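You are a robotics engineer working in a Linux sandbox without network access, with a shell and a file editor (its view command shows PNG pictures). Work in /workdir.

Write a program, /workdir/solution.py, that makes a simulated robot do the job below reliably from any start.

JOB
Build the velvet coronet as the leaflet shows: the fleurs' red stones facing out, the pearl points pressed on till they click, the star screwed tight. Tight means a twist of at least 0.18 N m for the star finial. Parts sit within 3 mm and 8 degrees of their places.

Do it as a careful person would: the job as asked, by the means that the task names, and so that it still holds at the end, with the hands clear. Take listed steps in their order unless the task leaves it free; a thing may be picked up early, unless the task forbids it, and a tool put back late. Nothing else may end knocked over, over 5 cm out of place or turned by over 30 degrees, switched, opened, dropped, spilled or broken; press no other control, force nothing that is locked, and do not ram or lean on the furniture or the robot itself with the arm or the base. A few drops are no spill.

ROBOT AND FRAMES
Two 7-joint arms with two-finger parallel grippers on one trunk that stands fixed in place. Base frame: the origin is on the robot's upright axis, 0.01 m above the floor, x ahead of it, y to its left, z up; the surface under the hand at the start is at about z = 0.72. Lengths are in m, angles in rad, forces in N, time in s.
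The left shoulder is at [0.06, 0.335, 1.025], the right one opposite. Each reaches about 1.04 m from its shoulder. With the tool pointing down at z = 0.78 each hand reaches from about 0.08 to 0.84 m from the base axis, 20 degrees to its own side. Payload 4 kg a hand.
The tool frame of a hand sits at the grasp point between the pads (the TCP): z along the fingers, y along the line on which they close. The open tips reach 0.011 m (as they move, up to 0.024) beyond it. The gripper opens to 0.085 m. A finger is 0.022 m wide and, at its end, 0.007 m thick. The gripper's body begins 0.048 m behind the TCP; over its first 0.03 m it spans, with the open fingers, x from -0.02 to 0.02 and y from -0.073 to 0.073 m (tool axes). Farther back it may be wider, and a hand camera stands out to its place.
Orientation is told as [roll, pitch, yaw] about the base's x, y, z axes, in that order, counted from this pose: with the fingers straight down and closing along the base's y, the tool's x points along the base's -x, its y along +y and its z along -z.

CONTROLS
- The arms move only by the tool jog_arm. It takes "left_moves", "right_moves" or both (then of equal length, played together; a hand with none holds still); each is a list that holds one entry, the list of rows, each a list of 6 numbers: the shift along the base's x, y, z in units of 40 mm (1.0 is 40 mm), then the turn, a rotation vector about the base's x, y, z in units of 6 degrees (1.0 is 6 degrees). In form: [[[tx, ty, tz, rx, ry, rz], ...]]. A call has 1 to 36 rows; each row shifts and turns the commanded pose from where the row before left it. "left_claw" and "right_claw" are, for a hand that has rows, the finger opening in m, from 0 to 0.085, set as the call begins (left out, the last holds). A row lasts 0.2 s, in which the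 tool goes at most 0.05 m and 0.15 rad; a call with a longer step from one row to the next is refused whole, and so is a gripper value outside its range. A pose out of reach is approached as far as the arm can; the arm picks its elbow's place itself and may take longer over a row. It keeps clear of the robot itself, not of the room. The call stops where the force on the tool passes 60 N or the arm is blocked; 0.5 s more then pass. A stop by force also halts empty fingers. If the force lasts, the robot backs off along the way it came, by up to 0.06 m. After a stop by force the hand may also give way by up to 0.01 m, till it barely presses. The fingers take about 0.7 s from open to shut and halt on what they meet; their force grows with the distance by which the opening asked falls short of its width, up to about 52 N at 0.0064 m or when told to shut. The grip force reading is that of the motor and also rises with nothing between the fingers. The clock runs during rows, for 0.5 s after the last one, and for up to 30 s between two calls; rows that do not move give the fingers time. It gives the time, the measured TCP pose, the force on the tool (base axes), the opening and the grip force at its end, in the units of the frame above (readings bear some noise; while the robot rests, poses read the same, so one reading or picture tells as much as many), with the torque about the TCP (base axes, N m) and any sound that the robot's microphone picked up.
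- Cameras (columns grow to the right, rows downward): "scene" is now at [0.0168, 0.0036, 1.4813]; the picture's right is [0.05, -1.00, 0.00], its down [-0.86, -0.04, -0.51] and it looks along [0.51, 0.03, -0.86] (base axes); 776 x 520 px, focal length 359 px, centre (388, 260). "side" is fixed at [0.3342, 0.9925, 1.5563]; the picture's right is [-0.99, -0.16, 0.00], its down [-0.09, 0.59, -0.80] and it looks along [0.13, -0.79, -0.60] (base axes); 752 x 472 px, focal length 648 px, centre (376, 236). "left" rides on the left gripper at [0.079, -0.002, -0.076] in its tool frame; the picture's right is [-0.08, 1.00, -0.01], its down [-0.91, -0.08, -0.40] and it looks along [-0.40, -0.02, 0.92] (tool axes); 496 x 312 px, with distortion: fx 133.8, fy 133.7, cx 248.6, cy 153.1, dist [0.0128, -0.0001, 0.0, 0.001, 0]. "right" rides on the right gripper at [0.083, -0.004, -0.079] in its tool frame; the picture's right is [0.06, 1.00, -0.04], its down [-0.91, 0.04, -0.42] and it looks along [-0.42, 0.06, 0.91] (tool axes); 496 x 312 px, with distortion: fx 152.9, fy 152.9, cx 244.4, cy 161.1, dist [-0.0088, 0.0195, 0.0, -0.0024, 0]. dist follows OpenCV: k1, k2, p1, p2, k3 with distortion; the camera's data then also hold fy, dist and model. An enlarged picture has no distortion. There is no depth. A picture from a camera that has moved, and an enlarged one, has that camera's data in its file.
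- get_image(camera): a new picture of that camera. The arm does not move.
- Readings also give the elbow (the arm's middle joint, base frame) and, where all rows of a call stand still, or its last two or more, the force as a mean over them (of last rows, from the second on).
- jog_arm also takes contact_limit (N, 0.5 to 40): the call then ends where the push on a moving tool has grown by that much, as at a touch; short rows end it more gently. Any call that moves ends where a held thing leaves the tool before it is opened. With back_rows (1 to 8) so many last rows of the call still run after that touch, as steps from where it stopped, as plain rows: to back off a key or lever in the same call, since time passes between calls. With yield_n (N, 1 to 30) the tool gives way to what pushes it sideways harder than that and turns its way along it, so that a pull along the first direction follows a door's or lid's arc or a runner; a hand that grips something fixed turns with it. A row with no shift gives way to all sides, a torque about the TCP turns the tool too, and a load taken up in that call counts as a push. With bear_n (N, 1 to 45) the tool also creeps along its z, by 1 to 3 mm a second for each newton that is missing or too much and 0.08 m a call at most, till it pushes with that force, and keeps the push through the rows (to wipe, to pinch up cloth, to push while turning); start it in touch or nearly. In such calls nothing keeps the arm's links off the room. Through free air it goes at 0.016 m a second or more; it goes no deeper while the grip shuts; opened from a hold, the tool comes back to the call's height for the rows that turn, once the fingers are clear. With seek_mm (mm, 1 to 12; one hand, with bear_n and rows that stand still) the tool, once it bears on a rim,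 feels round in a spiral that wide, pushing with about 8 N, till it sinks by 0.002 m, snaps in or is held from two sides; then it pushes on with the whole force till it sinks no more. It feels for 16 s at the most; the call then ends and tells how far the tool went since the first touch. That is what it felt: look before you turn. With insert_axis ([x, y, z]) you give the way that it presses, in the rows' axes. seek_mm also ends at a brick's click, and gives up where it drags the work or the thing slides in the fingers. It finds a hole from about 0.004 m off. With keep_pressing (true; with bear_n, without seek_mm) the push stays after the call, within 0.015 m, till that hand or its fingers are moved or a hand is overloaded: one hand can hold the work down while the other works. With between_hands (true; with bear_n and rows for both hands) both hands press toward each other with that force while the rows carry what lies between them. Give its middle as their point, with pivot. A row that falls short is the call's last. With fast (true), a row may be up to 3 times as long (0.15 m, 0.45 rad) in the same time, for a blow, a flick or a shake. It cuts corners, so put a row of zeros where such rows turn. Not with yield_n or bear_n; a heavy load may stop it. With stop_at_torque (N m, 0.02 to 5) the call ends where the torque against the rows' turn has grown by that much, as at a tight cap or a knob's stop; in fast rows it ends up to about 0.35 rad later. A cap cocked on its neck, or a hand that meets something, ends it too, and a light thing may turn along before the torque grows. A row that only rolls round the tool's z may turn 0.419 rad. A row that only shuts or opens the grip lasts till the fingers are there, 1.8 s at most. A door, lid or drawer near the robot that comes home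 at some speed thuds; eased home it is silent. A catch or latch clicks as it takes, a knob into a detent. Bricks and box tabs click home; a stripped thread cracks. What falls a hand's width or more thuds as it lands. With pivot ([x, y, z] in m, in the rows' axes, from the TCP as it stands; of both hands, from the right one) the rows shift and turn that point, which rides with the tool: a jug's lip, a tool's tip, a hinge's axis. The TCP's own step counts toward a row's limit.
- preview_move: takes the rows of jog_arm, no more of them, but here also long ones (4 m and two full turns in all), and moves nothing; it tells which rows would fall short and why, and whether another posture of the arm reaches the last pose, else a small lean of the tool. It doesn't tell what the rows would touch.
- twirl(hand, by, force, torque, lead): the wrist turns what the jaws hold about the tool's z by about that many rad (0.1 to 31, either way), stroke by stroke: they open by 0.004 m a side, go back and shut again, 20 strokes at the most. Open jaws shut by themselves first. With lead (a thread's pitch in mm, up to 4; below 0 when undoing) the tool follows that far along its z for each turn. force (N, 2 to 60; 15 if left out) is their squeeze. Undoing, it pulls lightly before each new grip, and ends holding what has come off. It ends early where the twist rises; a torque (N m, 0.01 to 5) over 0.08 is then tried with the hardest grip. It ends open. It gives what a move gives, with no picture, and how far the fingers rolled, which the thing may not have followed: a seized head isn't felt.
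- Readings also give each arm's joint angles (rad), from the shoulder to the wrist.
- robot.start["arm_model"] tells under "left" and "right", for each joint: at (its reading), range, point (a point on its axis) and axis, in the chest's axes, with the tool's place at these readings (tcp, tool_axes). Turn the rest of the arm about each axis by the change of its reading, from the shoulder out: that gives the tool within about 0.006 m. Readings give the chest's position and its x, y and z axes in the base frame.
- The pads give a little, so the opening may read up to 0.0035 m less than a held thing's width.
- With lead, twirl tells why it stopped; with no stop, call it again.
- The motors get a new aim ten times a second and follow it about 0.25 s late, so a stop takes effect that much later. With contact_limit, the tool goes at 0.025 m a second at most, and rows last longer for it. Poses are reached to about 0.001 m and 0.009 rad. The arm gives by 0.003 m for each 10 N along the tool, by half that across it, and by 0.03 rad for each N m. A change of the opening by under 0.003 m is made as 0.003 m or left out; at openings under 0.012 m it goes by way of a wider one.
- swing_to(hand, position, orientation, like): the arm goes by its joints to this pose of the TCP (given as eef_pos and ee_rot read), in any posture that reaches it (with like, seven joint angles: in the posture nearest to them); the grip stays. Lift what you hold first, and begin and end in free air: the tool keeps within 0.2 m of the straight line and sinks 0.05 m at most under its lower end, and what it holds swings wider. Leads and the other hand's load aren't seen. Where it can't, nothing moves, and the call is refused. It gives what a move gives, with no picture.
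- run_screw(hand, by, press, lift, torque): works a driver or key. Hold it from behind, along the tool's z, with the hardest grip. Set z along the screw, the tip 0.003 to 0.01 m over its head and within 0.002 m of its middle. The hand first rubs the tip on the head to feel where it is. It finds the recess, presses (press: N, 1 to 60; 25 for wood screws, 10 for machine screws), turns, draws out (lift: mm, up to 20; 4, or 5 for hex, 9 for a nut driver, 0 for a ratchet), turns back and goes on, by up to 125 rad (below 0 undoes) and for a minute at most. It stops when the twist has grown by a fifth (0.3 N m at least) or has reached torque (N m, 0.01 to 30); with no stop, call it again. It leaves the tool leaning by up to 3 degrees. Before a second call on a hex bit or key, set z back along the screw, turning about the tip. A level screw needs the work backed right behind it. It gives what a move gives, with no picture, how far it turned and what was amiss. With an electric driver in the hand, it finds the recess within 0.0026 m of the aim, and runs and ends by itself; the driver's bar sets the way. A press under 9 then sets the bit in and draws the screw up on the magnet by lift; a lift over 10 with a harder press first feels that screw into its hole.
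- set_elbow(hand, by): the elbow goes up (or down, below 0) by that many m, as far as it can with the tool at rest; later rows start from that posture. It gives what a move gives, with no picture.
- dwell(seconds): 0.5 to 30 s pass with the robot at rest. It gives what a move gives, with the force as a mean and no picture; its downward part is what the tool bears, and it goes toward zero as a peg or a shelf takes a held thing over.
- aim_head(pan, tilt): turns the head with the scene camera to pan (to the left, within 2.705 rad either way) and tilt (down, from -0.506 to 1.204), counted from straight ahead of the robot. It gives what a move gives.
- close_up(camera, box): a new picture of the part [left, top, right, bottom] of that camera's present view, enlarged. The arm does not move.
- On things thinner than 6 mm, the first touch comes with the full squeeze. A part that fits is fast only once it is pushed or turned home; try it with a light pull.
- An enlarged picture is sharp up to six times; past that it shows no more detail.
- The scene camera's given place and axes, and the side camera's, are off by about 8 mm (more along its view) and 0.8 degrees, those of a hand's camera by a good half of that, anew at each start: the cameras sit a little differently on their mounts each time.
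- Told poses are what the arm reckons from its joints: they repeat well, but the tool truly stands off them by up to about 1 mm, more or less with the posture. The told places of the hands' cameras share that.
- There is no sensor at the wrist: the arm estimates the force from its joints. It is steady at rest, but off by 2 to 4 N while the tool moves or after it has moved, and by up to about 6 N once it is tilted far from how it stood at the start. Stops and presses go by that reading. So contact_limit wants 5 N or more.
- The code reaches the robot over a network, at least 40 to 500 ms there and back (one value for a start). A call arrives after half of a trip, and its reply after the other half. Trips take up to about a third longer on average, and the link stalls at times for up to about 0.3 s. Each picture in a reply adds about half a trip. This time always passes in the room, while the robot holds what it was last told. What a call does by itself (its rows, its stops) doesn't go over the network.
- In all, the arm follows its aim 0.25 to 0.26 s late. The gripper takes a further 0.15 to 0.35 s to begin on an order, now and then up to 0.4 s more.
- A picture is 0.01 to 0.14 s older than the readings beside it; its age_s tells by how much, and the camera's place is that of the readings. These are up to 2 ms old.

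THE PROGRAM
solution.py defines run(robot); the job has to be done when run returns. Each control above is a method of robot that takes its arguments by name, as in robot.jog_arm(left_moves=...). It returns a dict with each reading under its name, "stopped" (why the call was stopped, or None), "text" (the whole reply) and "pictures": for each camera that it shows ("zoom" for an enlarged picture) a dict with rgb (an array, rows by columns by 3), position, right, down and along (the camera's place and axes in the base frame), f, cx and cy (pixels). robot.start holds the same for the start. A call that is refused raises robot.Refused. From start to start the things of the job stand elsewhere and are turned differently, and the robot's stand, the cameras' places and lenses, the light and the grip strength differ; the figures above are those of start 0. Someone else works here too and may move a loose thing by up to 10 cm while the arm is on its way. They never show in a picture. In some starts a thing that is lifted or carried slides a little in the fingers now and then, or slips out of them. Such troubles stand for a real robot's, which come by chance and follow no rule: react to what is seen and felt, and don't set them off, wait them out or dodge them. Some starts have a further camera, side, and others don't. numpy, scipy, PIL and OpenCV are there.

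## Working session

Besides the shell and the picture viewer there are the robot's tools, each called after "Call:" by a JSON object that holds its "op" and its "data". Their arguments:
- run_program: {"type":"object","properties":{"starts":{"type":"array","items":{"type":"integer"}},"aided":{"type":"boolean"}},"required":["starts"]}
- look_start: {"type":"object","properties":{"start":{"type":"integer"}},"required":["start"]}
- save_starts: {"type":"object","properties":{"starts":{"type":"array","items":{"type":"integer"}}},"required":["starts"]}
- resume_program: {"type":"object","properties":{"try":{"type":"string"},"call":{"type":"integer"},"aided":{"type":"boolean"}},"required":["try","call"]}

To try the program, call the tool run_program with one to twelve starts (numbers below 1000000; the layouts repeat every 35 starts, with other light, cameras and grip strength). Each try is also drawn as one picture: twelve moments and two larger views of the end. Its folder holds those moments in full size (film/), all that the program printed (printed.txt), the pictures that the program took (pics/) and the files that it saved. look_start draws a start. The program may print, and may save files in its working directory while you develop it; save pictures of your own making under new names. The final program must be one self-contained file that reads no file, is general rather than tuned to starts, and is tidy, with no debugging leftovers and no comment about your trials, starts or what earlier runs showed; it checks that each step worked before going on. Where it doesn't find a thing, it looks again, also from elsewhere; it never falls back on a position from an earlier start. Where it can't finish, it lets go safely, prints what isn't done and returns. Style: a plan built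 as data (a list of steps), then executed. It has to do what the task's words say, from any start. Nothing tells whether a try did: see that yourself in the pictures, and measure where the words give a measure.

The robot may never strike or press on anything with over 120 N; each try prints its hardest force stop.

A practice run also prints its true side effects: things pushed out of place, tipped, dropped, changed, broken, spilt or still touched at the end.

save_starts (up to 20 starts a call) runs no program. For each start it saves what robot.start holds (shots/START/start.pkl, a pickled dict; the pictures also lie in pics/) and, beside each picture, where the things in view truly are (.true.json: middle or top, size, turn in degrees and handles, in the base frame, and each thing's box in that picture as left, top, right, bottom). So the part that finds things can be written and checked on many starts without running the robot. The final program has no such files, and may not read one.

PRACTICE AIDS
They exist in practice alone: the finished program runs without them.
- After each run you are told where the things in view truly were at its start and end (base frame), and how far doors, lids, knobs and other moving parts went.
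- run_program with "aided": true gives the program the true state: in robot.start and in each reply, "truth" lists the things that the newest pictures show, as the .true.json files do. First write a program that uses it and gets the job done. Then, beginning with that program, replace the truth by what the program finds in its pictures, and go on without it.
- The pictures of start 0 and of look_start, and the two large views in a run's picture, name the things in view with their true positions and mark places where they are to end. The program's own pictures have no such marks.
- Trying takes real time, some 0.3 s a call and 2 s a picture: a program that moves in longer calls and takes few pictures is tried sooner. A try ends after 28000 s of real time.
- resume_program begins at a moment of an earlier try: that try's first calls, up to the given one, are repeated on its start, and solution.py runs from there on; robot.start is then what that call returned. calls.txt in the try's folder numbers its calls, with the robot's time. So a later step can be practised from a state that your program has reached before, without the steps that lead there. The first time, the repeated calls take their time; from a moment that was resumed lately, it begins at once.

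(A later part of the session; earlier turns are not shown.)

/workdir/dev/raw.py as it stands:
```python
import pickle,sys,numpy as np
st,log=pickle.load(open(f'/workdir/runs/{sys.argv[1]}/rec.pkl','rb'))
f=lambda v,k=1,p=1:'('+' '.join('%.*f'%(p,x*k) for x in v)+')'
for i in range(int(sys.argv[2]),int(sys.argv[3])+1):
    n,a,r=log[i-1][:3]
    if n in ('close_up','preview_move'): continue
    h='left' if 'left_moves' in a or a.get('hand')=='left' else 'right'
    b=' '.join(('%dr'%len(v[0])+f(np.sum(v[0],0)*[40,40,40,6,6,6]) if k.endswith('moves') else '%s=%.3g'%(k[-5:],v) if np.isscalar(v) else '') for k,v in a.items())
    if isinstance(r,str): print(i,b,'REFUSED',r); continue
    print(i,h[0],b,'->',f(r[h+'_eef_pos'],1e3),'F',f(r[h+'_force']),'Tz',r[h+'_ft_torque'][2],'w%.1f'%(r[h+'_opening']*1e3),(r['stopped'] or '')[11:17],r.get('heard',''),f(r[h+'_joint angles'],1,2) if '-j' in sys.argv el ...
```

Call:
{"op": "run_program", "data": {"starts": [97,132,100,55,58,59,60,61,63,64,66,67]}}

```text
start 97: the program ran to its end; ended at 1573 s after 830 calls; force stops 0; side effects: none; picture: runs/040_start97/film.png
truly, at the start (base frame, m): coronet band middle [0.628, 0.05, 0.808], turned -104.0 degrees; velvet dome middle [0.609, 0.276, 0.77], turned -104.0 degrees; silver arch middle [0.716, 0.25, 0.775], turned -104.0 degrees; gold arch middle [0.777, 0.236, 0.778], turned -104.0 degrees; gold fleur middle [0.488, -0.08, 0.763], turned 76.0 degrees; gold fleur middle [0.56, -0.085, 0.764], turned 76.0 degrees; gold fleur middle [0.627, -0.101, 0.764], turned 76.0 degrees; gold fleur middle [0.694, -0.117, 0.764], turned 76.0 degrees; gold collar middle [0.486, -0.194, 0.738], turned -104.0 degrees; blue orb middle [0.586, -0.253, 0.747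], turned 151.0 degrees; pearl point middle [0.427, -0.2, 0.74], turned -110.0 degrees; pearl point middle [0.445, -0.123, 0.74], turned 74.0 degrees; pearl point middle [0.614, -0.159, 0.75], turned -104.0 degrees; pearl point middle [0.702, -0.309, 0.731], turned -88.0 degrees; star finial middle [0.637, -0.286, 0.735], turned 155.0 degrees; coronet board middle [0.628, 0.05, 0.736], turned -104.0 degrees
truly, at the end (base frame, m): coronet band middle [0.63, 0.052, 0.808], turned -105.0 degrees; velvet dome middle [0.63, 0.051, 0.79], turned 135.0 degrees; silver arch middle [0.629, 0.051, 0.794], turned 75.0 degrees; gold arch middle [0.629, 0.051, 0.797], turned -15.0 degrees; gold fleur middle [0.611, -0.019, 0.789], turned -105.0 degrees; gold fleur middle [0.7, 0.033, 0.789], turned -14.0 degrees; gold fleur middle [0.558, 0.07, 0.789], turned 166.0 degrees; gold fleur middle [0.648, 0.123, 0.789], turned 75.0 degrees; gold collar middle [0.629, 0.052, 0.843], turned -159.0 degrees; blue orb middle [0.629, 0.052, 0.861], turned -141.0 degrees; pearl point middle [0.593, 0.113, 0.792], turned 150.0 degrees; pearl point middle [0.692, 0.088, 0.792], turned 166.0 degrees; pearl point middle [0.666, -0.01, 0.792], turned 136.0 degrees; pearl point middle [0.568, 0.015, 0.792], turned 16.0 degrees; star finial middle [0.63, 0.052, 0.893], turned -150.0 degrees
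The coronet is built.
real 3533 wait 3010 cpu 269 calls 830 pics 163

start 132: the program ran to its end; ended at 995 s after 642 calls; force stops 0; side effects: none; picture: runs/040_start132/film.png
truly, at the start (base frame, m): coronet band middle [0.628, 0.05, 0.808], turned -104.0 degrees; velvet dome middle [0.609, 0.276, 0.77], turned -104.0 degrees; silver arch middle [0.716, 0.25, 0.775], turned -104.0 degrees; gold arch middle [0.777, 0.236, 0.778], turned -104.0 degrees; gold fleur middle [0.488, -0.08, 0.763], turned 76.0 degrees; gold fleur middle [0.56, -0.085, 0.764], turned 76.0 degrees; gold fleur middle [0.627, -0.101, 0.764], turned 76.0 degrees; gold fleur middle [0.694, -0.117, 0.764], turned 76.0 degrees; gold collar middle [0.486, -0.194, 0.738], turned -104.0 degrees; blue orb middle [0.586, -0.253, 0.747], turned 151.0 degrees; pearl point middle [0.427, -0.2, 0.74], turned -110.0 degrees; pearl point middle [0.445, -0.123, 0.74], turned 74.0 degrees; pearl point middle [0.614, -0.159, 0.75], turned -104.0 degrees; pearl point middle [0.702, -0.309, 0.731], turned -88.0 degrees; star finial middle [0.637, -0.285, 0.735], turned 155.0 degrees; coronet board middle [0.628, 0.05, 0.736], turned -104.0 degrees
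truly, at the end (base frame, m): coronet band middle [0.638, 0.048, 0.808], turned -98.0 degrees; velvet dome middle [0.609, 0.276, 0.77], turned -104.0 degrees; silver arch middle [0.717, 0.25, 0.775], turned -104.0 degrees; gold arch middle [0.777, 0.236, 0.778], turned -104.0 degrees; gold fleur middle [0.628, -0.025, 0.789], turned -96.0 degrees; gold fleur middle [0.71, 0.038, 0.789], turned -8.0 degrees; gold fleur middle [0.648, 0.121, 0.789], turned 82.0 degrees; gold fleur middle [0.565, 0.058, 0.789], turned 172.0 degrees; gold collar middle [0.486, -0.194, 0.738], turned -104.0 degrees; blue orb middle [0.586, -0.253, 0.747], turned 151.0 degrees; pearl point middle [0.595, 0.105, 0.792], turned -160.0 degrees; pearl point middle [0.695, 0.091, 0.792], turned -159.0 degrees; pearl point middle [0.681, -0.009, 0.792], turned -158.0 degrees; pearl point middle [0.581, 0.004, 0.793], turned -33.0 degrees; star finial middle [0.637, -0.286, 0.735], turned 154.0 degrees
Stopped: it has not clicked.
Not done: the pearl point at 315 degrees, the dome, the silver arch, the gold arch, the collar, the orb, the star.
real 2007 wait 1536 cpu 218 calls 642 pics 171

start 100: the program ran to its end; ended at 1435 s after 733 calls; force stops 0; side effects: none; picture: runs/040_start100/film.png
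truly, at the start (base frame, m): coronet band middle [0.487, -0.04, 0.814], turned -92.0 degrees; velvet dome middle [0.42, 0.186, 0.775], turned -92.0 degrees; silver arch middle [0.535, 0.182, 0.78], turned -92.0 degrees; gold arch middle [0.599, 0.18, 0.783], turned -92.0 degrees; gold fleur middle [0.36, -0.168, 0.768], turned 98.0 degrees; gold fleur middle [0.446, -0.192, 0.769], turned 88.0 degrees; gold fleur middle [0.518, -0.194, 0.769], turned 88.0 degrees; gold fleur middle [0.589, -0.197, 0.769], turned 88.0 degrees; gold collar middle [0.393, -0.318, 0.741], turned -92.0 degrees; blue orb middle [0.354, -0.356, 0.75], turned -179.0 degrees; pearl point middle [0.392, -0.242, 0.743], turned 53.0 degrees; pearl point middle [0.474, -0.376, 0.739], turned -95.0 degrees; pearl point middle [0.515, -0.255, 0.754], turned -92.0 degrees; pearl point middle [0.536, -0.395, 0.734], turned 14.0 degrees; star finial middle [0.562, -0.324, 0.756], turned -92.0 degrees; coronet board middle [0.487, -0.04, 0.74], turned -92.0 degrees
truly, at the end (base frame, m): coronet band middle [0.489, -0.038, 0.814], turned -93.0 degrees; velvet dome middle [0.489, -0.038, 0.795], turned -54.0 degrees; silver arch middle [0.489, -0.039, 0.8], turned -93.0 degrees; gold arch middle [0.488, -0.038, 0.803], turned 177.0 degrees; gold fleur middle [0.485, -0.114, 0.794], turned -93.0 degrees; gold fleur middle [0.413, -0.034, 0.794], turned 178.0 degrees; gold fleur middle [0.565, -0.043, 0.794], turned -3.0 degrees; gold fleur middle [0.492, 0.038, 0.794], turned 86.0 degrees; gold collar middle [0.489, -0.038, 0.85], turned -157.0 degrees; blue orb middle [0.488, -0.038, 0.869], turned -134.0 degrees; pearl point middle [0.544, 0.011, 0.798], turned 131.0 degrees; pearl point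 middle [0.439, 0.017, 0.798], turned 28.0 degrees; pearl point middle [0.538, -0.094, 0.798], turned -123.0 degrees; pearl point middle [0.433, -0.088, 0.798], turned 12.0 degrees; star finial middle [0.489, -0.038, 0.903], turned 87.0 degrees
The coronet is built.
real 2927 wait 2487 cpu 212 calls 733 pics 169

start 55: the program ran to its end; ended at 1579 s after 775 calls; force stops 0; side effects: none; picture: runs/040_start55/film.png
truly, at the start (base frame, m): coronet band middle [0.446, 0.007, 0.818], turned -85.0 degrees; velvet dome middle [0.356, 0.211, 0.781], turned -85.0 degrees; silver arch middle [0.464, 0.221, 0.785], turned -85.0 degrees; gold arch middle [0.525, 0.226, 0.788], turned -85.0 degrees; gold fleur middle [0.355, -0.12, 0.774], turned 91.0 degrees; gold fleur middle [0.426, -0.14, 0.775], turned 95.0 degrees; gold fleur middle [0.493, -0.134, 0.775], turned 95.0 degrees; gold fleur middle [0.56, -0.128, 0.775], turned 95.0 degrees; gold collar middle [0.522, -0.322, 0.74], turned -62.0 degrees; blue orb middle [0.47, -0.257, 0.757], turned -85.0 degrees; pearl point middle [0.343, -0.304, 0.75], turned -81.0 degrees; pearl point middle [0.371, -0.214, 0.751], turned 68.0 degrees; pearl point middle [0.339, -0.184, 0.751], turned -40.0 degrees; pearl point middle [0.579, -0.327, 0.742], turned 10.0 degrees; star finial middle [0.468, -0.354, 0.741], turned 71.0 degrees; coronet board middle [0.446, 0.007, 0.747], turned -85.0 degrees
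truly, at the end (base frame, m): coronet band middle [0.445, 0.005, 0.818], turned -83.0 degrees; velvet dome middle [0.445, 0.006, 0.799], turned 66.0 degrees; silver arch middle [0.445, 0.005, 0.804], turned -84.0 degrees; gold arch middle [0.445, 0.005, 0.807], turned 6.0 degrees; gold fleur middle [0.453, -0.067, 0.799], turned -84.0 degrees; gold fleur middle [0.437, 0.077, 0.799], turned 96.0 degrees; gold fleur middle [0.516, 0.014, 0.799], turned 7.0 degrees; gold fleur middle [0.373, -0.003, 0.799], turned -174.0 degrees; gold collar middle [0.445, 0.006, 0.852], turned -133.0 degrees; blue orb middle [0.445, 0.005, 0.87], turned 115.0 degrees; pearl point middle [0.489, 0.06, 0.802], turned 156.0 degrees; pearl point middle [0.39, 0.049, 0.802], turned 69.0 degrees; pearl point middle [0.5, -0.039, 0.802], turned 97.0 degrees; pearl point middle [0.401, -0.05, 0.802], turned 42.0 degrees; star finial middle [0.445, 0.005, 0.901], turned -21.0 degrees
The coronet is built.
real 2935 wait 2397 cpu 275 calls 775 pics 176

start 58: the program ran to its end; ended at 1310 s after 771 calls; force stops 0; side effects: none; picture: runs/040_start58/film.png
truly, at the start (base frame, m): coronet band middle [0.439, 0.056, 0.811], turned -85.0 degrees; velvet dome middle [0.318, 0.367, 0.773], turned 17.0 degrees; silver arch middle [0.458, 0.28, 0.777], turned -85.0 degrees; gold arch middle [0.555, 0.357, 0.776], turned 0.0 degrees; gold fleur middle [0.355, -0.078, 0.765], turned 106.0 degrees; gold fleur middle [0.418, -0.097, 0.766], turned 95.0 degrees; gold fleur middle [0.488, -0.091, 0.766], turned 95.0 degrees; gold fleur middle [0.558, -0.084, 0.766], turned 95.0 degrees; gold collar middle [0.334, -0.172, 0.739], turned 86.0 degrees; blue orb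 middle [0.531, -0.276, 0.741], turned 9.0 degrees; pearl point middle [0.33, -0.13, 0.741], turned 3.0 degrees; pearl point middle [0.382, -0.213, 0.741], turned 151.0 degrees; pearl point middle [0.439, -0.285, 0.732], turned -173.0 degrees; pearl point middle [0.578, -0.246, 0.741], turned -54.0 degrees; star finial middle [0.547, -0.212, 0.754], turned -85.0 degrees; coronet leaflet middle [0.716, 0.077, 0.858], turned -87.0 degrees
truly, at the end (base frame, m): coronet band middle [0.439, 0.055, 0.811], turned -85.0 degrees; velvet dome middle [0.439, 0.055, 0.792], turned 98.0 degrees; silver arch middle [0.439, 0.055, 0.797], turned 95.0 degrees; gold arch middle [0.439, 0.055, 0.8], turned 5.0 degrees; gold fleur middle [0.446, -0.02, 0.792], turned -85.0 degrees; gold fleur middle [0.432, 0.129, 0.792], turned 95.0 degrees; gold fleur middle [0.514, 0.062, 0.792], turned 5.0 degrees; gold fleur middle [0.364, 0.048, 0.792], turned -175.0 degrees; gold collar middle [0.439, 0.055, 0.847], turned -142.0 degrees; blue orb middle [0.439, 0.055, 0.866], turned -107.0 degrees; pearl point middle [0.392, -0.002, 0.795], turned -10.0 degrees; pearl point middle [0.495, 0.008, 0.795], turned -9.0 degrees; pearl point middle [0.382, 0.102, 0.795], turned -88.0 degrees; pearl point middle [0.486, 0.112, 0.795], turned -137.0 degrees; star finial middle [0.439, 0.055, 0.899], turned 52.0 degrees
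The coronet is built.
real 2614 wait 2096 cpu 261 calls 771 pics 179

start 59: the program ran to its end; ended at 1340 s after 723 calls; force stops 0; side effects: none; picture: runs/040_start59/film.png
truly, at the start (base frame, m): coronet band middle [0.383, -0.013, 0.806], turned -92.0 degrees; velvet dome middle [0.318, 0.199, 0.77], turned -92.0 degrees; silver arch middle [0.426, 0.196, 0.774], turned -92.0 degrees; gold arch middle [0.486, 0.194, 0.777], turned -92.0 degrees; gold fleur middle [0.277, -0.13, 0.763], turned 67.0 degrees; gold fleur middle [0.346, -0.156, 0.764], turned 88.0 degrees; gold fleur middle [0.413, -0.157, 0.764], turned 88.0 degrees; gold fleur middle [0.48, -0.159, 0.764], turned 88.0 degrees; gold collar middle [0.297, -0.346, 0.73], turned -36.0 degrees; blue orb middle [0.458, -0.35, 0.738], turned -89.0 degrees; pearl point middle [0.249, -0.282, 0.74], turned -67.0 degrees; pearl point middle [0.352, -0.35, 0.731], turned -127.0 degrees; pearl point middle [0.29, -0.22, 0.74], turned -72.0 degrees; pearl point middle [0.478, -0.217, 0.75], turned -92.0 degrees; star finial middle [0.429, -0.368, 0.731], turned 84.0 degrees; coronet leaflet middle [0.65, -0.09, 0.858], turned -91.0 degrees
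truly, at the end (base frame, m): coronet band middle [0.383, -0.015, 0.806], turned -90.0 degrees; velvet dome middle [0.383, -0.015, 0.788], turned -118.0 degrees; silver arch middle [0.382, -0.015, 0.793], turned 89.0 degrees; gold arch middle [0.383, -0.015, 0.796], turned 179.0 degrees; gold fleur middle [0.383, 0.057, 0.788], turned 89.0 degrees; gold fleur middle [0.382, -0.086, 0.788], turned -91.0 degrees; gold fleur middle [0.454, -0.015, 0.788], turned -1.0 degrees; gold fleur middle [0.311, -0.014, 0.788], turned 180.0 degrees; gold collar middle [0.383, -0.015, 0.841], turned 110.0 degrees; blue orb middle [0.383, -0.015, 0.858], turned 145.0 degrees; pearl point middle [0.333, 0.035, 0.791], turned -2.0 degrees; pearl point middle [0.333, -0.064, 0.791], turned 44.0 degrees; pearl point middle [0.433, 0.034, 0.791], turned -15.0 degrees; pearl point middle [0.432, -0.065, 0.791], turned -39.0 degrees; star finial middle [0.383, -0.015, 0.89], turned 15.0 degrees
The coronet is built.
real 2669 wait 2243 cpu 242 calls 723 pics 166

start 60: the program ran to its end; ended at 1563 s after 716 calls; force stops 0; side effects: none; picture: runs/040_start60/film.png
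truly, at the start (base frame, m): coronet band middle [0.56, 0.034, 0.809], turned -95.0 degrees; velvet dome middle [0.507, 0.264, 0.77], turned -95.0 degrees; silver arch middle [0.62, 0.253, 0.775], turned -95.0 degrees; gold arch middle [0.685, 0.247, 0.778], turned -95.0 degrees; gold fleur middle [0.438, -0.12, 0.762], turned 80.0 degrees; gold fleur middle [0.51, -0.115, 0.763], turned 85.0 degrees; gold fleur middle [0.581, -0.121, 0.763], turned 85.0 degrees; gold fleur middle [0.653, -0.128, 0.763], turned 85.0 degrees; gold collar middle [0.405, -0.242, 0.736], turned -110.0 degrees; blue orb middle [0.534, -0.245, 0.745], turned -95.0 degrees; pearl point middle [0.434, -0.274, 0.738], turned -137.0 degrees; pearl point middle [0.559, -0.284, 0.738], turned 22.0 degrees; pearl point middle [0.576, -0.182, 0.749], turned -95.0 degrees; pearl point middle [0.613, -0.31, 0.734], turned -116.0 degrees; star finial middle [0.69, -0.294, 0.73], turned -5.0 degrees; coronet board middle [0.56, 0.034, 0.735], turned -95.0 degrees
truly, at the end (base frame, m): coronet band middle [0.563, 0.036, 0.809], turned -96.0 degrees; velvet dome middle [0.563, 0.036, 0.79], turned -139.0 degrees; silver arch middle [0.563, 0.036, 0.795], turned 83.0 degrees; gold arch middle [0.563, 0.037, 0.798], turned 173.0 degrees; gold fleur middle [0.554, -0.039, 0.789], turned -96.0 degrees; gold fleur middle [0.488, 0.045, 0.789], turned 173.0 degrees; gold fleur middle [0.638, 0.028, 0.789], turned -8.0 degrees; gold fleur middle [0.572, 0.112, 0.789], turned 83.0 degrees; gold collar middle [0.564, 0.037, 0.845], turned 60.0 degrees; blue orb middle [0.563, 0.036, 0.864], turned -37.0 degrees; pearl point middle [0.517, 0.095, 0.792], turned -142.0 degrees; pearl point middle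 [0.621, 0.083, 0.792], turned -172.0 degrees; pearl point middle [0.609, -0.022, 0.792], turned -127.0 degrees; pearl point middle [0.505, -0.01, 0.792], turned 69.0 degrees; star finial middle [0.563, 0.036, 0.898], turned 10.0 degrees
The coronet is built.
real 2920 wait 2436 cpu 259 calls 716 pics 172

start 61: the simulator could not run this start; take another

start 63: the program ran to its end; ended at 1429 s after 796 calls; force stops 0; side effects: none; picture: runs/040_start63/film.png
truly, at the start (base frame, m): coronet band middle [0.613, 0.053, 0.812], turned -97.0 degrees; velvet dome middle [0.568, 0.279, 0.774], turned -97.0 degrees; silver arch middle [0.678, 0.265, 0.778], turned -97.0 degrees; gold arch middle [0.741, 0.257, 0.781], turned -97.0 degrees; gold fleur middle [0.49, -0.081, 0.767], turned 83.0 degrees; gold fleur middle [0.56, -0.09, 0.767], turned 83.0 degrees; gold fleur middle [0.629, -0.099, 0.767], turned 83.0 degrees; gold fleur middle [0.698, -0.108, 0.767], turned 83.0 degrees; gold collar middle [0.541, -0.25, 0.741], turned 67.0 degrees; blue orb middle [0.647, -0.298, 0.741], turned 108.0 degrees; pearl point middle [0.449, -0.171, 0.743], turned -103.0 degrees; pearl point middle [0.45, -0.268, 0.734], turned 37.0 degrees; pearl point middle [0.476, -0.131, 0.743], turned -151.0 degrees; pearl point middle [0.691, -0.167, 0.753], turned -97.0 degrees; star finial middle [0.572, -0.31, 0.733], turned 32.0 degrees; coronet board middle [0.613, 0.053, 0.739], turned -97.0 degrees
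truly, at the end (base frame, m): coronet band middle [0.611, 0.053, 0.812], turned -97.0 degrees; velvet dome middle [0.611, 0.053, 0.793], turned 66.0 degrees; silver arch middle [0.611, 0.053, 0.798], turned 83.0 degrees; gold arch middle [0.612, 0.052, 0.801], turned 173.0 degrees; gold fleur middle [0.602, -0.021, 0.793], turned -97.0 degrees; gold fleur middle [0.62, 0.126, 0.793], turned 83.0 degrees; gold fleur middle [0.685, 0.044, 0.793], turned -7.0 degrees; gold fleur middle [0.538, 0.062, 0.793], turned 173.0 degrees; gold collar middle [0.612, 0.053, 0.847], turned 80.0 degrees; blue orb middle [0.611, 0.053, 0.866], turned 175.0 degrees; pearl point middle [0.669, 0.097, 0.796], turned -143.0 degrees; pearl point middle [0.554, 0.008, 0.796], turned 37.0 degrees; pearl point middle [0.567, 0.11, 0.796], turned -7.0 degrees; pearl point middle [0.656, -0.005, 0.796], turned 136.0 degrees; star finial middle [0.611, 0.053, 0.898], turned 139.0 degrees
The coronet is built.
real 2870 wait 2315 cpu 314 calls 796 pics 192

start 64: the program ran to its end; ended at 1384 s after 757 calls; force stops 0; side effects: none; picture: runs/040_start64/film.png
truly, at the start (base frame, m): coronet band middle [0.542, -0.005, 0.816], turned -85.0 degrees; velvet dome middle [0.455, 0.198, 0.78], turned -85.0 degrees; silver arch middle [0.562, 0.207, 0.784], turned -85.0 degrees; gold arch middle [0.623, 0.212, 0.787], turned -85.0 degrees; gold fleur middle [0.453, -0.156, 0.774], turned 95.0 degrees; gold fleur middle [0.52, -0.15, 0.774], turned 95.0 degrees; gold fleur middle [0.586, -0.145, 0.774], turned 95.0 degrees; gold fleur middle [0.653, -0.14, 0.774], turned 95.0 degrees; gold collar middle [0.6, -0.334, 0.74], turned -26.0 degrees; blue orb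 middle [0.421, -0.202, 0.756], turned -177.0 degrees; pearl point middle [0.531, -0.333, 0.741], turned 158.0 degrees; pearl point middle [0.469, -0.184, 0.75], turned 6.0 degrees; pearl point middle [0.591, -0.202, 0.76], turned -85.0 degrees; pearl point middle [0.686, -0.307, 0.747], turned -73.0 degrees; star finial middle [0.641, -0.261, 0.762], turned -85.0 degrees; coronet board middle [0.542, -0.005, 0.747], turned -85.0 degrees
truly, at the end (base frame, m): coronet band middle [0.542, -0.005, 0.816], turned -86.0 degrees; velvet dome middle [0.542, -0.005, 0.798], turned -98.0 degrees; silver arch middle [0.542, -0.005, 0.803], turned 94.0 degrees; gold arch middle [0.542, -0.005, 0.806], turned 4.0 degrees; gold fleur middle [0.547, -0.077, 0.798], turned -85.0 degrees; gold fleur middle [0.613, 0.0, 0.798], turned 4.0 degrees; gold fleur middle [0.471, -0.01, 0.798], turned -176.0 degrees; gold fleur middle [0.536, 0.066, 0.798], turned 94.0 degrees; gold collar middle [0.541, -0.005, 0.85], turned 63.0 degrees; blue orb middle [0.541, -0.005, 0.868], turned 142.0 degrees; pearl point middle [0.496, -0.058, 0.801], turned -166.0 degrees; pearl point middle [0.587, 0.048, 0.801], turned 173.0 degrees; pearl point middle [0.595, -0.051, 0.801], turned 37.0 degrees; pearl point middle [0.489, 0.04, 0.801], turned 142.0 degrees; star finial middle [0.542, -0.005, 0.899], turned 127.0 degrees
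The coronet is built.
real 2715 wait 2235 cpu 272 calls 757 pics 172

start 66: the program ran to its end; ended at 1389 s after 819 calls; force stops 0; side effects: none; picture: runs/040_start66/film.png
truly, at the start (base frame, m): coronet band middle [0.554, 0.033, 0.806], turned -59.0 degrees; velvet dome middle [0.337, 0.28, 0.768], turned -134.0 degrees; silver arch middle [0.477, 0.23, 0.774], turned -59.0 degrees; gold arch middle [0.528, 0.261, 0.777], turned -59.0 degrees; gold fleur middle [0.551, -0.16, 0.763], turned 109.0 degrees; gold fleur middle [0.6, -0.105, 0.764], turned 121.0 degrees; gold fleur middle [0.656, -0.07, 0.764], turned 121.0 degrees; gold fleur middle [0.713, -0.035, 0.764], turned 121.0 degrees; gold collar middle [0.617, -0.31, 0.73], turned 130.0 degrees; blue orb middle [0.686, -0.28, 0.739], turned -122.0 degrees; pearl point middle [0.727, -0.235, 0.732], turned 33.0 degrees; pearl point middle [0.594, -0.272, 0.74], turned 87.0 degrees; pearl point middle [0.787, -0.223, 0.732], turned -92.0 degrees; pearl point middle [0.743, -0.084, 0.75], turned -59.0 degrees; star finial middle [0.849, -0.143, 0.731], turned -143.0 degrees; coronet leaflet middle [0.77, 0.208, 0.858], turned -64.0 degrees
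truly, at the end (base frame, m): coronet band middle [0.625, 0.032, 0.806], turned -57.0 degrees; velvet dome middle [0.625, 0.032, 0.788], turned 108.0 degrees; silver arch middle [0.625, 0.033, 0.793], turned -57.0 degrees; gold arch middle [0.625, 0.032, 0.796], turned -147.0 degrees; gold fleur middle [0.586, 0.092, 0.788], turned 123.0 degrees; gold fleur middle [0.664, -0.027, 0.788], turned -56.0 degrees; gold fleur middle [0.684, 0.071, 0.788], turned 33.0 degrees; gold fleur middle [0.566, -0.006, 0.788], turned -147.0 degrees; gold collar middle [0.625, 0.033, 0.84], turned 178.0 degrees; blue orb middle [0.625, 0.032, 0.857], turned 32.0 degrees; pearl point middle [0.611, -0.035, 0.791], turned -117.0 degrees; pearl point middle [0.639, 0.1, 0.791], turned -88.0 degrees; pearl point middle [0.557, 0.046, 0.791], turned -54.0 degrees; pearl point middle [0.693, 0.018, 0.791], turned 6.0 degrees; star finial middle [0.625, 0.032, 0.889], turned -55.0 degrees
The coronet is built.
real 2845 wait 2332 cpu 244 calls 819 pics 187

start 67: the program ran to its end; ended at 1300 s after 726 calls; force stops 0; side effects: none; picture: runs/040_start67/film.png
truly, at the start (base frame, m): coronet band middle [0.482, 0.052, 0.822], turned -74.0 degrees; velvet dome middle [0.35, 0.245, 0.783], turned -74.0 degrees; silver arch middle [0.46, 0.276, 0.788], turned -74.0 degrees; gold arch middle [0.556, 0.381, 0.786], turned -3.0 degrees; gold fleur middle [0.401, -0.127, 0.776], turned 113.0 degrees; gold fleur middle [0.489, -0.104, 0.776], turned 106.0 degrees; gold fleur middle [0.557, -0.084, 0.776], turned 106.0 degrees; gold fleur middle [0.626, -0.065, 0.776], turned 106.0 degrees; gold collar middle [0.471, -0.272, 0.749], turned -70.0 degrees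; blue orb middle [0.426, -0.25, 0.758], turned -62.0 degrees; pearl point middle [0.594, -0.247, 0.751], turned -61.0 degrees; pearl point middle [0.456, -0.168, 0.751], turned 90.0 degrees; pearl point middle [0.412, -0.164, 0.751], turned -107.0 degrees; pearl point middle [0.642, -0.124, 0.762], turned -74.0 degrees; star finial middle [0.689, -0.227, 0.749], turned -38.0 degrees; coronet board middle [0.482, 0.052, 0.748], turned -74.0 degrees
truly, at the end (base frame, m): coronet band middle [0.482, 0.053, 0.822], turned -74.0 degrees; velvet dome middle [0.482, 0.053, 0.803], turned 55.0 degrees; silver arch middle [0.482, 0.053, 0.808], turned 106.0 degrees; gold arch middle [0.482, 0.053, 0.81], turned 16.0 degrees; gold fleur middle [0.409, 0.032, 0.802], turned -164.0 degrees; gold fleur middle [0.554, 0.074, 0.802], turned 16.0 degrees; gold fleur middle [0.503, -0.02, 0.802], turned -73.0 degrees; gold fleur middle [0.461, 0.126, 0.802], turned 108.0 degrees; gold collar middle [0.482, 0.053, 0.858], turned 38.0 degrees; blue orb middle [0.482, 0.053, 0.876], turned 63.0 degrees; pearl point middle [0.417, 0.089, 0.805], turned -1.0 degrees; pearl point middle [0.518, 0.118, 0.805], turned 179.0 degrees; pearl point middle [0.446, -0.012, 0.805], turned 118.0 degrees; pearl point middle [0.546, 0.017, 0.805], turned 45.0 degrees; star finial middle [0.482, 0.053, 0.91], turned 175.0 degrees
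The coronet is built.
real 2693 wait 2191 cpu 252 calls 726 pics 164
```

```bash
cd /workdir && grep -n "STEP" runs/040_start132/trace.txt | cut -c1-80 | sed -n 5,12p; awk '/STEP the pearl point at 45/{f=1} f' runs/040_start132/trace.txt | cut -c1-190 | head -95; grep "aim" runs/040_start66/trace.txt | sed 's/.*band/band/' | tr '\n' ' '
```

```text
44:[170] STEP the pearl point at 45 degrees clock 298.10
58:[217] STEP the pearl point at 135 degrees clock 384.40
78:[282] STEP the pearl point at 225 degrees clock 510.50
96:[341] STEP the pearl point at 315 degrees clock 619.70
113:[394] STEP the pearl point at 315 degrees clock 712.80
118:[406] STEP the pearl point at 315 degrees clock 725.90
123:[418] STEP the pearl point at 315 degrees clock 738.50
128:[431] STEP the pearl point at 315 degrees clock 752.90
[170] STEP the pearl point at 45 degrees clock 298.10
[178]  inspect pearl point (205.9 34.8 17.6) 0.71 t0
[181]  confirm (0.2 0.2 -0.4 -0.2 -0.1 -0.0) 0.74 low 0.21 t0
[181]  close_in right fit tilt0 w14 open28 cost 0.9
[183]  gripped 13.60 (0.1 0.7 0.5 0.1 0.1 -0.1)
[192]  aim (-0.6 0.4 -0.3 -1.5 -0.2 0.1) band (-0.0 0.4 0.0) t0 part t2
[192]  insert right fit tilt2 w14 open28 cost 0.9
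[194]   ! jog_arm touch 
[194]  inserted (0.3 0.4 1.1 -0.2 -0.4 -0.1) F (0.3 0.8 0.8)
[199]  bear (-1.4 -1.3 -6.4 -0.1 0.3 -0.2) F (2.6 1.9 21.3)
[206]   ! jog_arm touch 
[213]   ! jog_arm the arm was blocked snap
[213]  bear (0.0 -0.1 -1.3 -0.2 -0.1 0.1) F (-2.0 1.2 3.8)
[217]  inplace True 0.61 (0.4 -0.5 0.3 -0.2 0.2 3.9) t0
[217] STEP the pearl point at 135 degrees clock 384.40
[225]  inspect pearl point (211.2 -137.3 7.6) 0.57 t88
[228]  confirm (-0.0 0.0 -0.1 -0.2 0.1 -0.1) 0.53 low 0.95 t88
[228]  close_in right pass tilt2 w12 open20 cost 4.8
[230]  gripped 11.90 (0.4 1.4 -0.4 0.1 -0.0 -0.1)
[231]  hand_over (150.0 -70.0 90.0)
[237]  confirm (0.4 0.8 -0.4 0.0 0.1 -0.2) 0.74 low 74.36 t55
[237]  close_in left fit tilt41 w14 open28 cost 1.2
[239]  gripped 13.60 (0.2 0.6 -0.1 0.1 0.4 0.1)
[251]  aim (0.9 -0.2 -0.7 -0.3 -0.2 0.1) band (0.4 -0.5 0.2) t0 part t0
[251]  insert left fit tilt15 w14 open28 cost 0.8
[253]   ! jog_arm touch 
[256]   ! jog_arm touch 
[259]   ! jog_arm touch 
[259]  inserted (1.3 0.6 1.5 0.0 -0.2 0.0) F (3.7 -1.4 -0.2)
[264]  bear (-2.3 -0.3 -7.0 0.1 0.5 -0.0) F (1.3 -0.7 22.0)
[271]   ! jog_arm touch 
[278]   ! jog_arm the arm was blocked snap
[278]  bear (-0.3 0.1 -1.4 -0.2 0.1 0.2) F (0.1 -2.3 2.1)
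[282]  inplace True 0.69 (-0.9 0.9 -0.3 -0.1 0.0 -0.8) t0
[282] STEP the pearl point at 225 degrees clock 510.50
[290]  inspect pearl point (290.6 -137.2 6.8) 0.56 t87
[293]  confirm (0.2 0.0 0.0 -1.2 0.4 1.7) 0.76 low 0.21 t88
[293]  close_in left pass tilt3 w12 open26 cost 5.4
[295]  gripped 11.90 (0.8 1.2 0.0 0.1 0.1 -0.1)
[296]  hand_over (220.0 -70.0 90.0)
[302]  confirm (0.0 -0.3 -0.6 -0.3 0.2 0.1) 0.48 low 74.47 t44
[302]  close_in right fit tilt29 w14 open28 cost 1.4
[304]  gripped 13.60 (-0.0 0.6 -0.1 -0.1 0.0 0.1)
[316]  aim (-0.5 -0.0 0.3 -0.2 0.2 -0.0) band (-0.9 0.5 0.2) t0 part t0
[316]  insert right fit tilt15 w14 open28 cost 0.5
[318]   ! jog_arm touch 
[318]  inserted (0.3 0.3 0.6 0.2 -0.2 -0.0) F (-0.2 1.3 1.1)
[323]  bear (-0.2 -0.2 -4.9 -0.2 0.2 -0.3) F (0.7 1.7 22.5)
[330]   ! jog_arm touch 
[337]   ! jog_arm the arm was blocked snap
[337]  bear (-0.3 -1.2 -1.4 -0.3 -0.0 0.0) F (-3.1 0.0 3.5)
[341]  inplace True 0.51 (0.7 0.4 0.8 0.6 -1.3 0.3) t0
[341] STEP the pearl point at 315 degrees clock 619.70
[349]  inspect pearl point (331.3 156.4 -1.6) 0.55 t89
[352]  confirm (0.1 0.0 0.3 -0.0 -0.0 0.1) 0.60 low 0.75 t89
[352]  close_in right pass tilt29 w12 open26 cost 7.0
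[354]  gripped 11.90 (1.8 -0.8 -0.4 -0.0 0.1 0.1)
[355]  hand_over (220.0 0.0 90.0)
[361]  confirm (0.0 0.2 0.1 0.0 0.4 -0.2) 0.70 low 71.79 t25
[361]  close_in left fit tilt55 w14 open28 cost 2.2
[363]  gripped 13.60 (0.4 0.2 -0.3 -0.3 -0.2 -0.1)
[375]  aim (0.2 0.0 -0.6 0.1 -0.2 -0.1) band (0.0 0.5 -0.0) t0 part t0
[375]  insert left fit tilt30 w14 open28 cost 1.1
[377]   ! jog_arm touch 
[377]  inserted (1.4 -0.2 0.6 -0.2 0.1 0.0) F (1.6 -1.4 -0.2)
[381]  bear (-0.5 0.1 -6.1 0.4 0.7 0.0) F (3.4 -3.3 20.6)
[388]   ! jog_arm touch 
[392]  bear (-0.4 0.6 -5.8 0.3 0.3 0.2) F (-0.7 -2.7 27.2)
[394] TROUBLE it has not clicked
[394] STEP the pearl point at 315 degrees clock 712.80
[396]  inplace True 0.63 (1.8 -0.7 2.2 1.3 1.5 -1.6) t0
[400]   ! jog_arm touch 
[404]  bear (-2.2 0.0 -5.2 0.3 0.3 0.1) F (-1.0 -3.2 29.3)
[406] TROUBLE it has not clicked
[406] STEP the pearl point at 315 degrees clock 725.90
[408]  inplace True 0.61 (1.1 -0.3 1.5 -0.9 -1.2 0.3) t0
[412]   ! jog_arm touch 
[416]  bear (-2.1 0.4 -4.3 -0.0 -0.0 0.4) F (-3.1 -2.7 26.0)
[418] TROUBLE it has not clicked
[418] STEP the pearl point at 315 degrees clock 738.50
[420]  inplace True 0.59 (1.4 -0.1 1.4 -0.1 -0.2 -0.2) t0
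[424]   ! jog_arm touch 
[429]  bear (-2.0 0.7 -5.3 -0.0 -0.0 -0.0) F (-2.2 -3.5 35.7)
[431] TROUBLE it has not clicked
[431] STEP the pearl point at 315 degrees clock 752.90
[433]  inplace True 0.62 (2.3 -0.0 1.5 -0.3 -0.7 -0.5) t0
[437]   ! jog_arm touch 
[441]  bear (-2.4 -0.1 -4.9 0.2 0.4 0.2) F (-2.6 -4.2 23.7)
[443] TROUBLE it has not clicked
[443] STEP the pearl point at 315 degrees clock 766.10
[445]  inplace True 0.62 (2.4 0.1 1.4 -0.5 -1.0 -1.7) t0
[449]   ! jog_arm touch 
[453]  bear (-1.4 -0.6 -4.8 0.2 0.4 0.1) F (-1.5 -2.2 27.7)
[455] TROUBLE it has not clicked
[455] STEP the pearl point at 315 degrees clock 779.20
band (-0.1 0.1 -0.0) t0 part t2 band (1.0 -1.2 -0.1) t0 part t2 band (-1.1 -0.5 0.2) t0 part t1 band (0.6 -0.3 0.2) t0 part t0 band (-0.2 -0.0 -0.6) t0 part t1 band (0.1 -0.5 0.3) t0 part t1 band (-0.2 0.2 0.1) t0 part t0 band (0.1 0.9 -0.2) t0 part t0 band (0.3 0.4 -0.3) t0 part t1 band (-0.6 -0.2 -0.2) t0 part t1 band (-0.0 0.3 0.1) t0 part t1 band (0.5 0.1 0.1) t0 part t1 band (-0.2 0.2 -0.0) t0 part t1 band (-0.1 -0.4 -0.1) t0 part t0 
```

```bash
cd /workdir && sed -n 125,196p src/d_rig.py; python3 dev/raw.py 040_start132 205 214; python3 dev/raw.py 040_start132 376 405
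```

```text
        boxes = hand_boxes(opening, opening) + [[-0.5 * MM], [0.5 * MM]]
        return (placed(self.pose, [block(*box.T, "robot") for box in boxes])
                + [Solid(link, "robot") for link in self.links()])

    def can_follow(self, path):
        rows = rows_of([self.aim, *path[::-(len(path) // 36 + 1)][::-1]])
        return "fall short" not in self.rig.call("preview_move", **{f"{self.hand}_moves": [rows.tolist()]})["text"]

    def follow(self, path, opening=None, pressing=False, **options):
        """Takes the tool through these poses, one a row, and tells whether something stopped it."""
        if opening is not None:
            options[f"{self.hand}_claw"] = float(min(opening, WIDE_OPEN))
        for done in range(0, len(path), 36):
            poses = [self.aim, *path[done:done + 36]]
            rows = rows_of(poses)
            reply = self.rig.call("jog_arm", **{f"{self.hand}_moves": [rows.tolist()]}, **options)
            reached = self.pose
            astray = not pressing and not close(poses[-1], reached, 4 * MM, 3 * DEG)
            if reply["stopped"]:
                line = [moved(start, row * ROW * i / 10) for start, row in zip(poses, rows) for i in range(11)]
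                nearest = min(line, key=lambda tool: length(difference(tool, reached) / ROW))
                self.aim = nearest if "row's line" in reply["stopped"] else reached
            elif "out of reach" in reply["text"] or astray and length(self.reading("force")) < 7:
                self.aim = reached
            else:
                self.aim = moved(poses[-1], (0 if pressing else 0.3) * difference(poses[-1], reached))
            if self.has_lost_hold or self.other.has_lost_hold:
                raise Trouble("the part has slipped")
            if reply["stopped"]:
                return True
            if astray:
                raise Trouble(f"the {self.hand} hand has not reached its goal")
        return False

    def slide(self, goal, step=0.012, **options):
        """Takes the tool straight to a pose near by, and tells whether something stopped it."""
        way = difference(self.aim, goal)
        count = int(max(length(way[:3]) / step, length(way[3:]) / 0.1)) + 1
        return self.follow([moved(self.aim, way * (i + 1) / count) for i in range(count)], **options)

    def feel(self, goal, force=10.0, step=3 * MM):
        """Takes the tool slowly toward a pose, and tells whether it has touched something on the way."""
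        return self.slide(goal, step, pressing=True, contact_limit=force)

    def bear(self, force, done=lambda: False):
        """Presses straight down, harder and harder. The arm gives outward too, so its aim leans against that.

        An arm that has given very far counts as blocked, so that last part of the way is gone at once.
        """
        spot, idle = self.pose, self.reading("force")
        lean = np.r_[0.3 * unit((shoulder(self.hand) - spot[:3, 3])[:2]), -1, 0, 0, 0]
        depth, push = 0, np.zeros(3)
        while push[2] < force - 2 and depth < MOST_GIVE and (spot - self.pose)[2, 3] < 4 * MM and not done():
            deeper = depth + min(force - push[2], 7) * GIVE
            depth = deeper if deeper < MOST_GIVE else max(deeper, depth * force / max(push[2], 0.6 * force))
            if self.slide(moved(shift(z=(self.pose - spot)[2, 3]) @ spot, lean * depth), 3 * MM, pressing=True):
                break
            push, lean = self.reading("force") - idle, difference(self.pose, self.aim)
            lean[:2] += 0.5 * GIVE * push[:2]
            lean /= max(-lean[2], 0.7 * depth)

    def ease(self):
        """Stops pressing."""
        self.slide(self.pose, 6 * MM, pressing=True)

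    def set_fingers(self, opening):
        self.follow([self.aim] * 3, opening, pressing=True)

    def take(self, part, grip):
        """Takes note of a part that the fingers have shut on, and so brought to the middle."""
        aside = (inverse(self.pose) @ part.pose @ grip.frame)[1, 3]
        part.put(pose(-aside * self.pose[:3, 1]) @ part.pose, self)
205 r 3r(0.0 0.0 0.0 0.0 0.0 0.0) _claw=0 -> (666.1 -12.0 853.2) F (-1.8 2.7 0.4) Tz -0.27 w0.0   
206 r 15r(0.0 0.2 -28.0 -0.0 0.0 0.1) limit=6 -> (667.1 -11.7 834.2) F (-0.5 1.9 1.4) Tz -0.11 w0.0 row 14  
207 r 2r(-0.7 -0.8 -5.0 0.1 -0.0 -0.3) -> (666.6 -11.9 833.9) F (-0.7 2.0 5.5) Tz -0.25 w0.0   
208 r 2r(-0.6 -0.3 -5.2 -0.3 0.4 -0.2) -> (667.2 -11.5 833.7) F (-1.0 1.9 12.2) Tz -0.04 w0.0   
209 r 2r(-1.4 -0.8 -5.1 0.0 0.0 0.5) -> (666.6 -11.8 833.6) F (-1.0 2.3 17.0) Tz -0.19 w0.0   
210 r 2r(-0.7 -0.3 -5.0 -0.5 0.5 -0.1) -> (667.5 -11.4 833.5) F (-2.1 1.9 23.6) Tz -0.12 w0.0   
211 r 2r(-2.2 -0.9 -5.0 0.0 0.3 -0.3) -> (666.6 -11.2 833.5) F (-0.6 1.9 29.1) Tz 0.05 w0.0   
212 r 2r(-0.7 -1.2 -4.9 -0.4 0.6 0.1) -> (667.4 -11.3 833.2) F (-1.1 1.5 33.6) Tz -0.3 w0.0   
213 r 7r(-5.2 -3.5 -18.4 -0.4 0.9 -0.2) -> (667.1 -11.8 832.9) F (-2.0 1.2 3.8) Tz -0.19 w0.0 row 7  snap 
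214 r 1r(0.0 0.0 0.0 0.0 0.0 0.0) -> (667.3 -11.7 832.8) F (-1.7 1.4 4.1) Tz -0.19 w0.0   
376 l 3r(-0.3 0.5 -12.8 -0.1 -0.2 -0.1) -> (559.7 8.9 825.2) F (0.9 -2.1 -0.5) Tz 0.46 w13.6   
377 l 8r(-0.3 0.1 -21.4 -0.1 -0.0 0.0) limit=8 -> (560.2 9.1 816.0) F (1.6 -1.4 -0.2) Tz 0.35 w13.6 row 7   
378 l 2r(-0.0 0.6 -4.8 -0.2 0.1 0.0) -> (560.3 8.9 815.8) F (-1.1 0.0 7.6) Tz 0.35 w13.6   
379 l 3r(-3.5 2.3 -5.1 0.1 0.5 -0.1) -> (559.4 9.5 815.7) F (4.1 -2.5 13.1) Tz 0.4 w13.6   
380 l 2r(0.1 0.4 -5.0 0.7 1.1 0.3) -> (559.6 9.5 814.6) F (2.9 -2.3 18.2) Tz 0.5 w13.6   
381 l 3r(-0.5 0.5 -6.0 0.5 0.3 -0.1) -> (559.7 9.2 809.9) F (3.4 -3.3 20.6) Tz 0.58 w13.6   
382 l 3r(4.7 -3.9 14.9 -0.9 -1.3 -0.0) -> (560.1 9.0 810.1) F (2.5 -3.3 -0.4) Tz 0.63 w13.6   
383 l 3r(0.0 0.0 0.0 0.0 0.0 0.0) _claw=0.0277 -> (560.1 9.0 810.1) F (3.5 -3.4 -1.4) Tz 0.62 w28.0   
384 l 4r(-18.9 -6.1 34.8 0.0 0.0 0.0) -> (541.1 3.7 844.6) F (2.3 -2.0 0.7) Tz 0.44 w28.0   
386 l 2r(14.6 4.9 5.0 -0.2 -0.8 0.0) _claw=0 -> (556.6 7.8 849.9) F (1.4 -2.9 1.5) Tz 0.51 w0.0   
387 l 3r(0.0 0.0 0.0 0.0 0.0 0.0) _claw=0 -> (556.3 7.9 849.6) F (1.4 -2.9 1.5) Tz 0.52 w0.0   
388 l 15r(-0.3 0.1 -28.1 -0.0 -0.0 0.0) limit=6 -> (556.6 7.7 830.7) F (2.5 -2.2 2.8) Tz 0.57 w0.0 row 14  
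389 l 2r(-0.3 0.3 -4.9 0.0 -0.2 -0.2) -> (556.7 7.8 830.2) F (0.8 -2.2 9.5) Tz 0.54 w0.0   
390 l 3r(-3.1 0.8 -5.4 0.6 0.8 -0.1) -> (554.2 7.2 828.7) F (1.2 -1.3 15.3) Tz 0.48 w0.0   
391 l 3r(0.1 2.6 -6.4 0.6 0.7 0.1) -> (554.1 7.8 828.2) F (0.1 -3.1 23.1) Tz 0.53 w0.0   
392 l 2r(0.7 1.0 -5.4 -0.2 0.2 0.6) -> (556.2 8.3 824.9) F (-0.7 -2.7 27.2) Tz 0.58 w0.0   
393 l 3r(3.1 -4.6 16.3 -0.7 -1.4 -0.4) -> (555.3 7.5 826.6) F (1.3 -3.6 3.8) Tz 0.49 w0.0   
394 l 3r(-0.6 -0.1 34.8 -0.3 -0.1 -0.0) -> (556.1 8.9 859.9) F (5.1 -0.3 1.2) Tz 0.46 w0.0   
398 l 2r(-0.2 -0.2 -10.1 -0.0 0.0 0.0) _claw=0 -> (555.8 8.6 849.3) F (4.2 -0.1 2.6) Tz 0.38 w0.0   
399 l 3r(0.0 0.0 0.0 0.0 0.0 0.0) _claw=0 -> (555.8 8.6 849.4) F (4.3 -0.1 2.6) Tz 0.39 w0.0   
400 l 14r(-0.1 -0.1 -27.9 0.1 0.0 0.0) limit=6 -> (556.3 7.7 830.5) F (3.0 -1.1 1.0) Tz 0.53 w0.0 row 13  
401 l 2r(-0.5 0.2 -4.8 -0.2 0.0 0.0) -> (555.8 7.6 829.7) F (2.0 -1.1 7.4) Tz 0.55 w0.0   
402 l 3r(-1.4 1.4 -5.7 0.2 0.5 0.1) -> (554.4 6.9 828.4) F (0.7 -2.3 15.2) Tz 0.59 w0.0   
403 l 3r(0.0 2.2 -6.2 0.3 0.7 -0.5) -> (555.9 8.4 828.1) F (-0.5 -1.8 23.8) Tz 0.52 w0.0   
404 l 2r(-2.1 0.3 -5.2 0.3 0.7 0.6) -> (554.1 7.7 825.3) F (-1.0 -3.2 29.3) Tz 0.61 w0.0   
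405 l 3r(2.4 -4.7 16.8 -0.6 -1.7 -0.1) -> (553.6 6.6 826.5) F (2.0 -2.7 4.2) Tz 0.63 w0.0   
```

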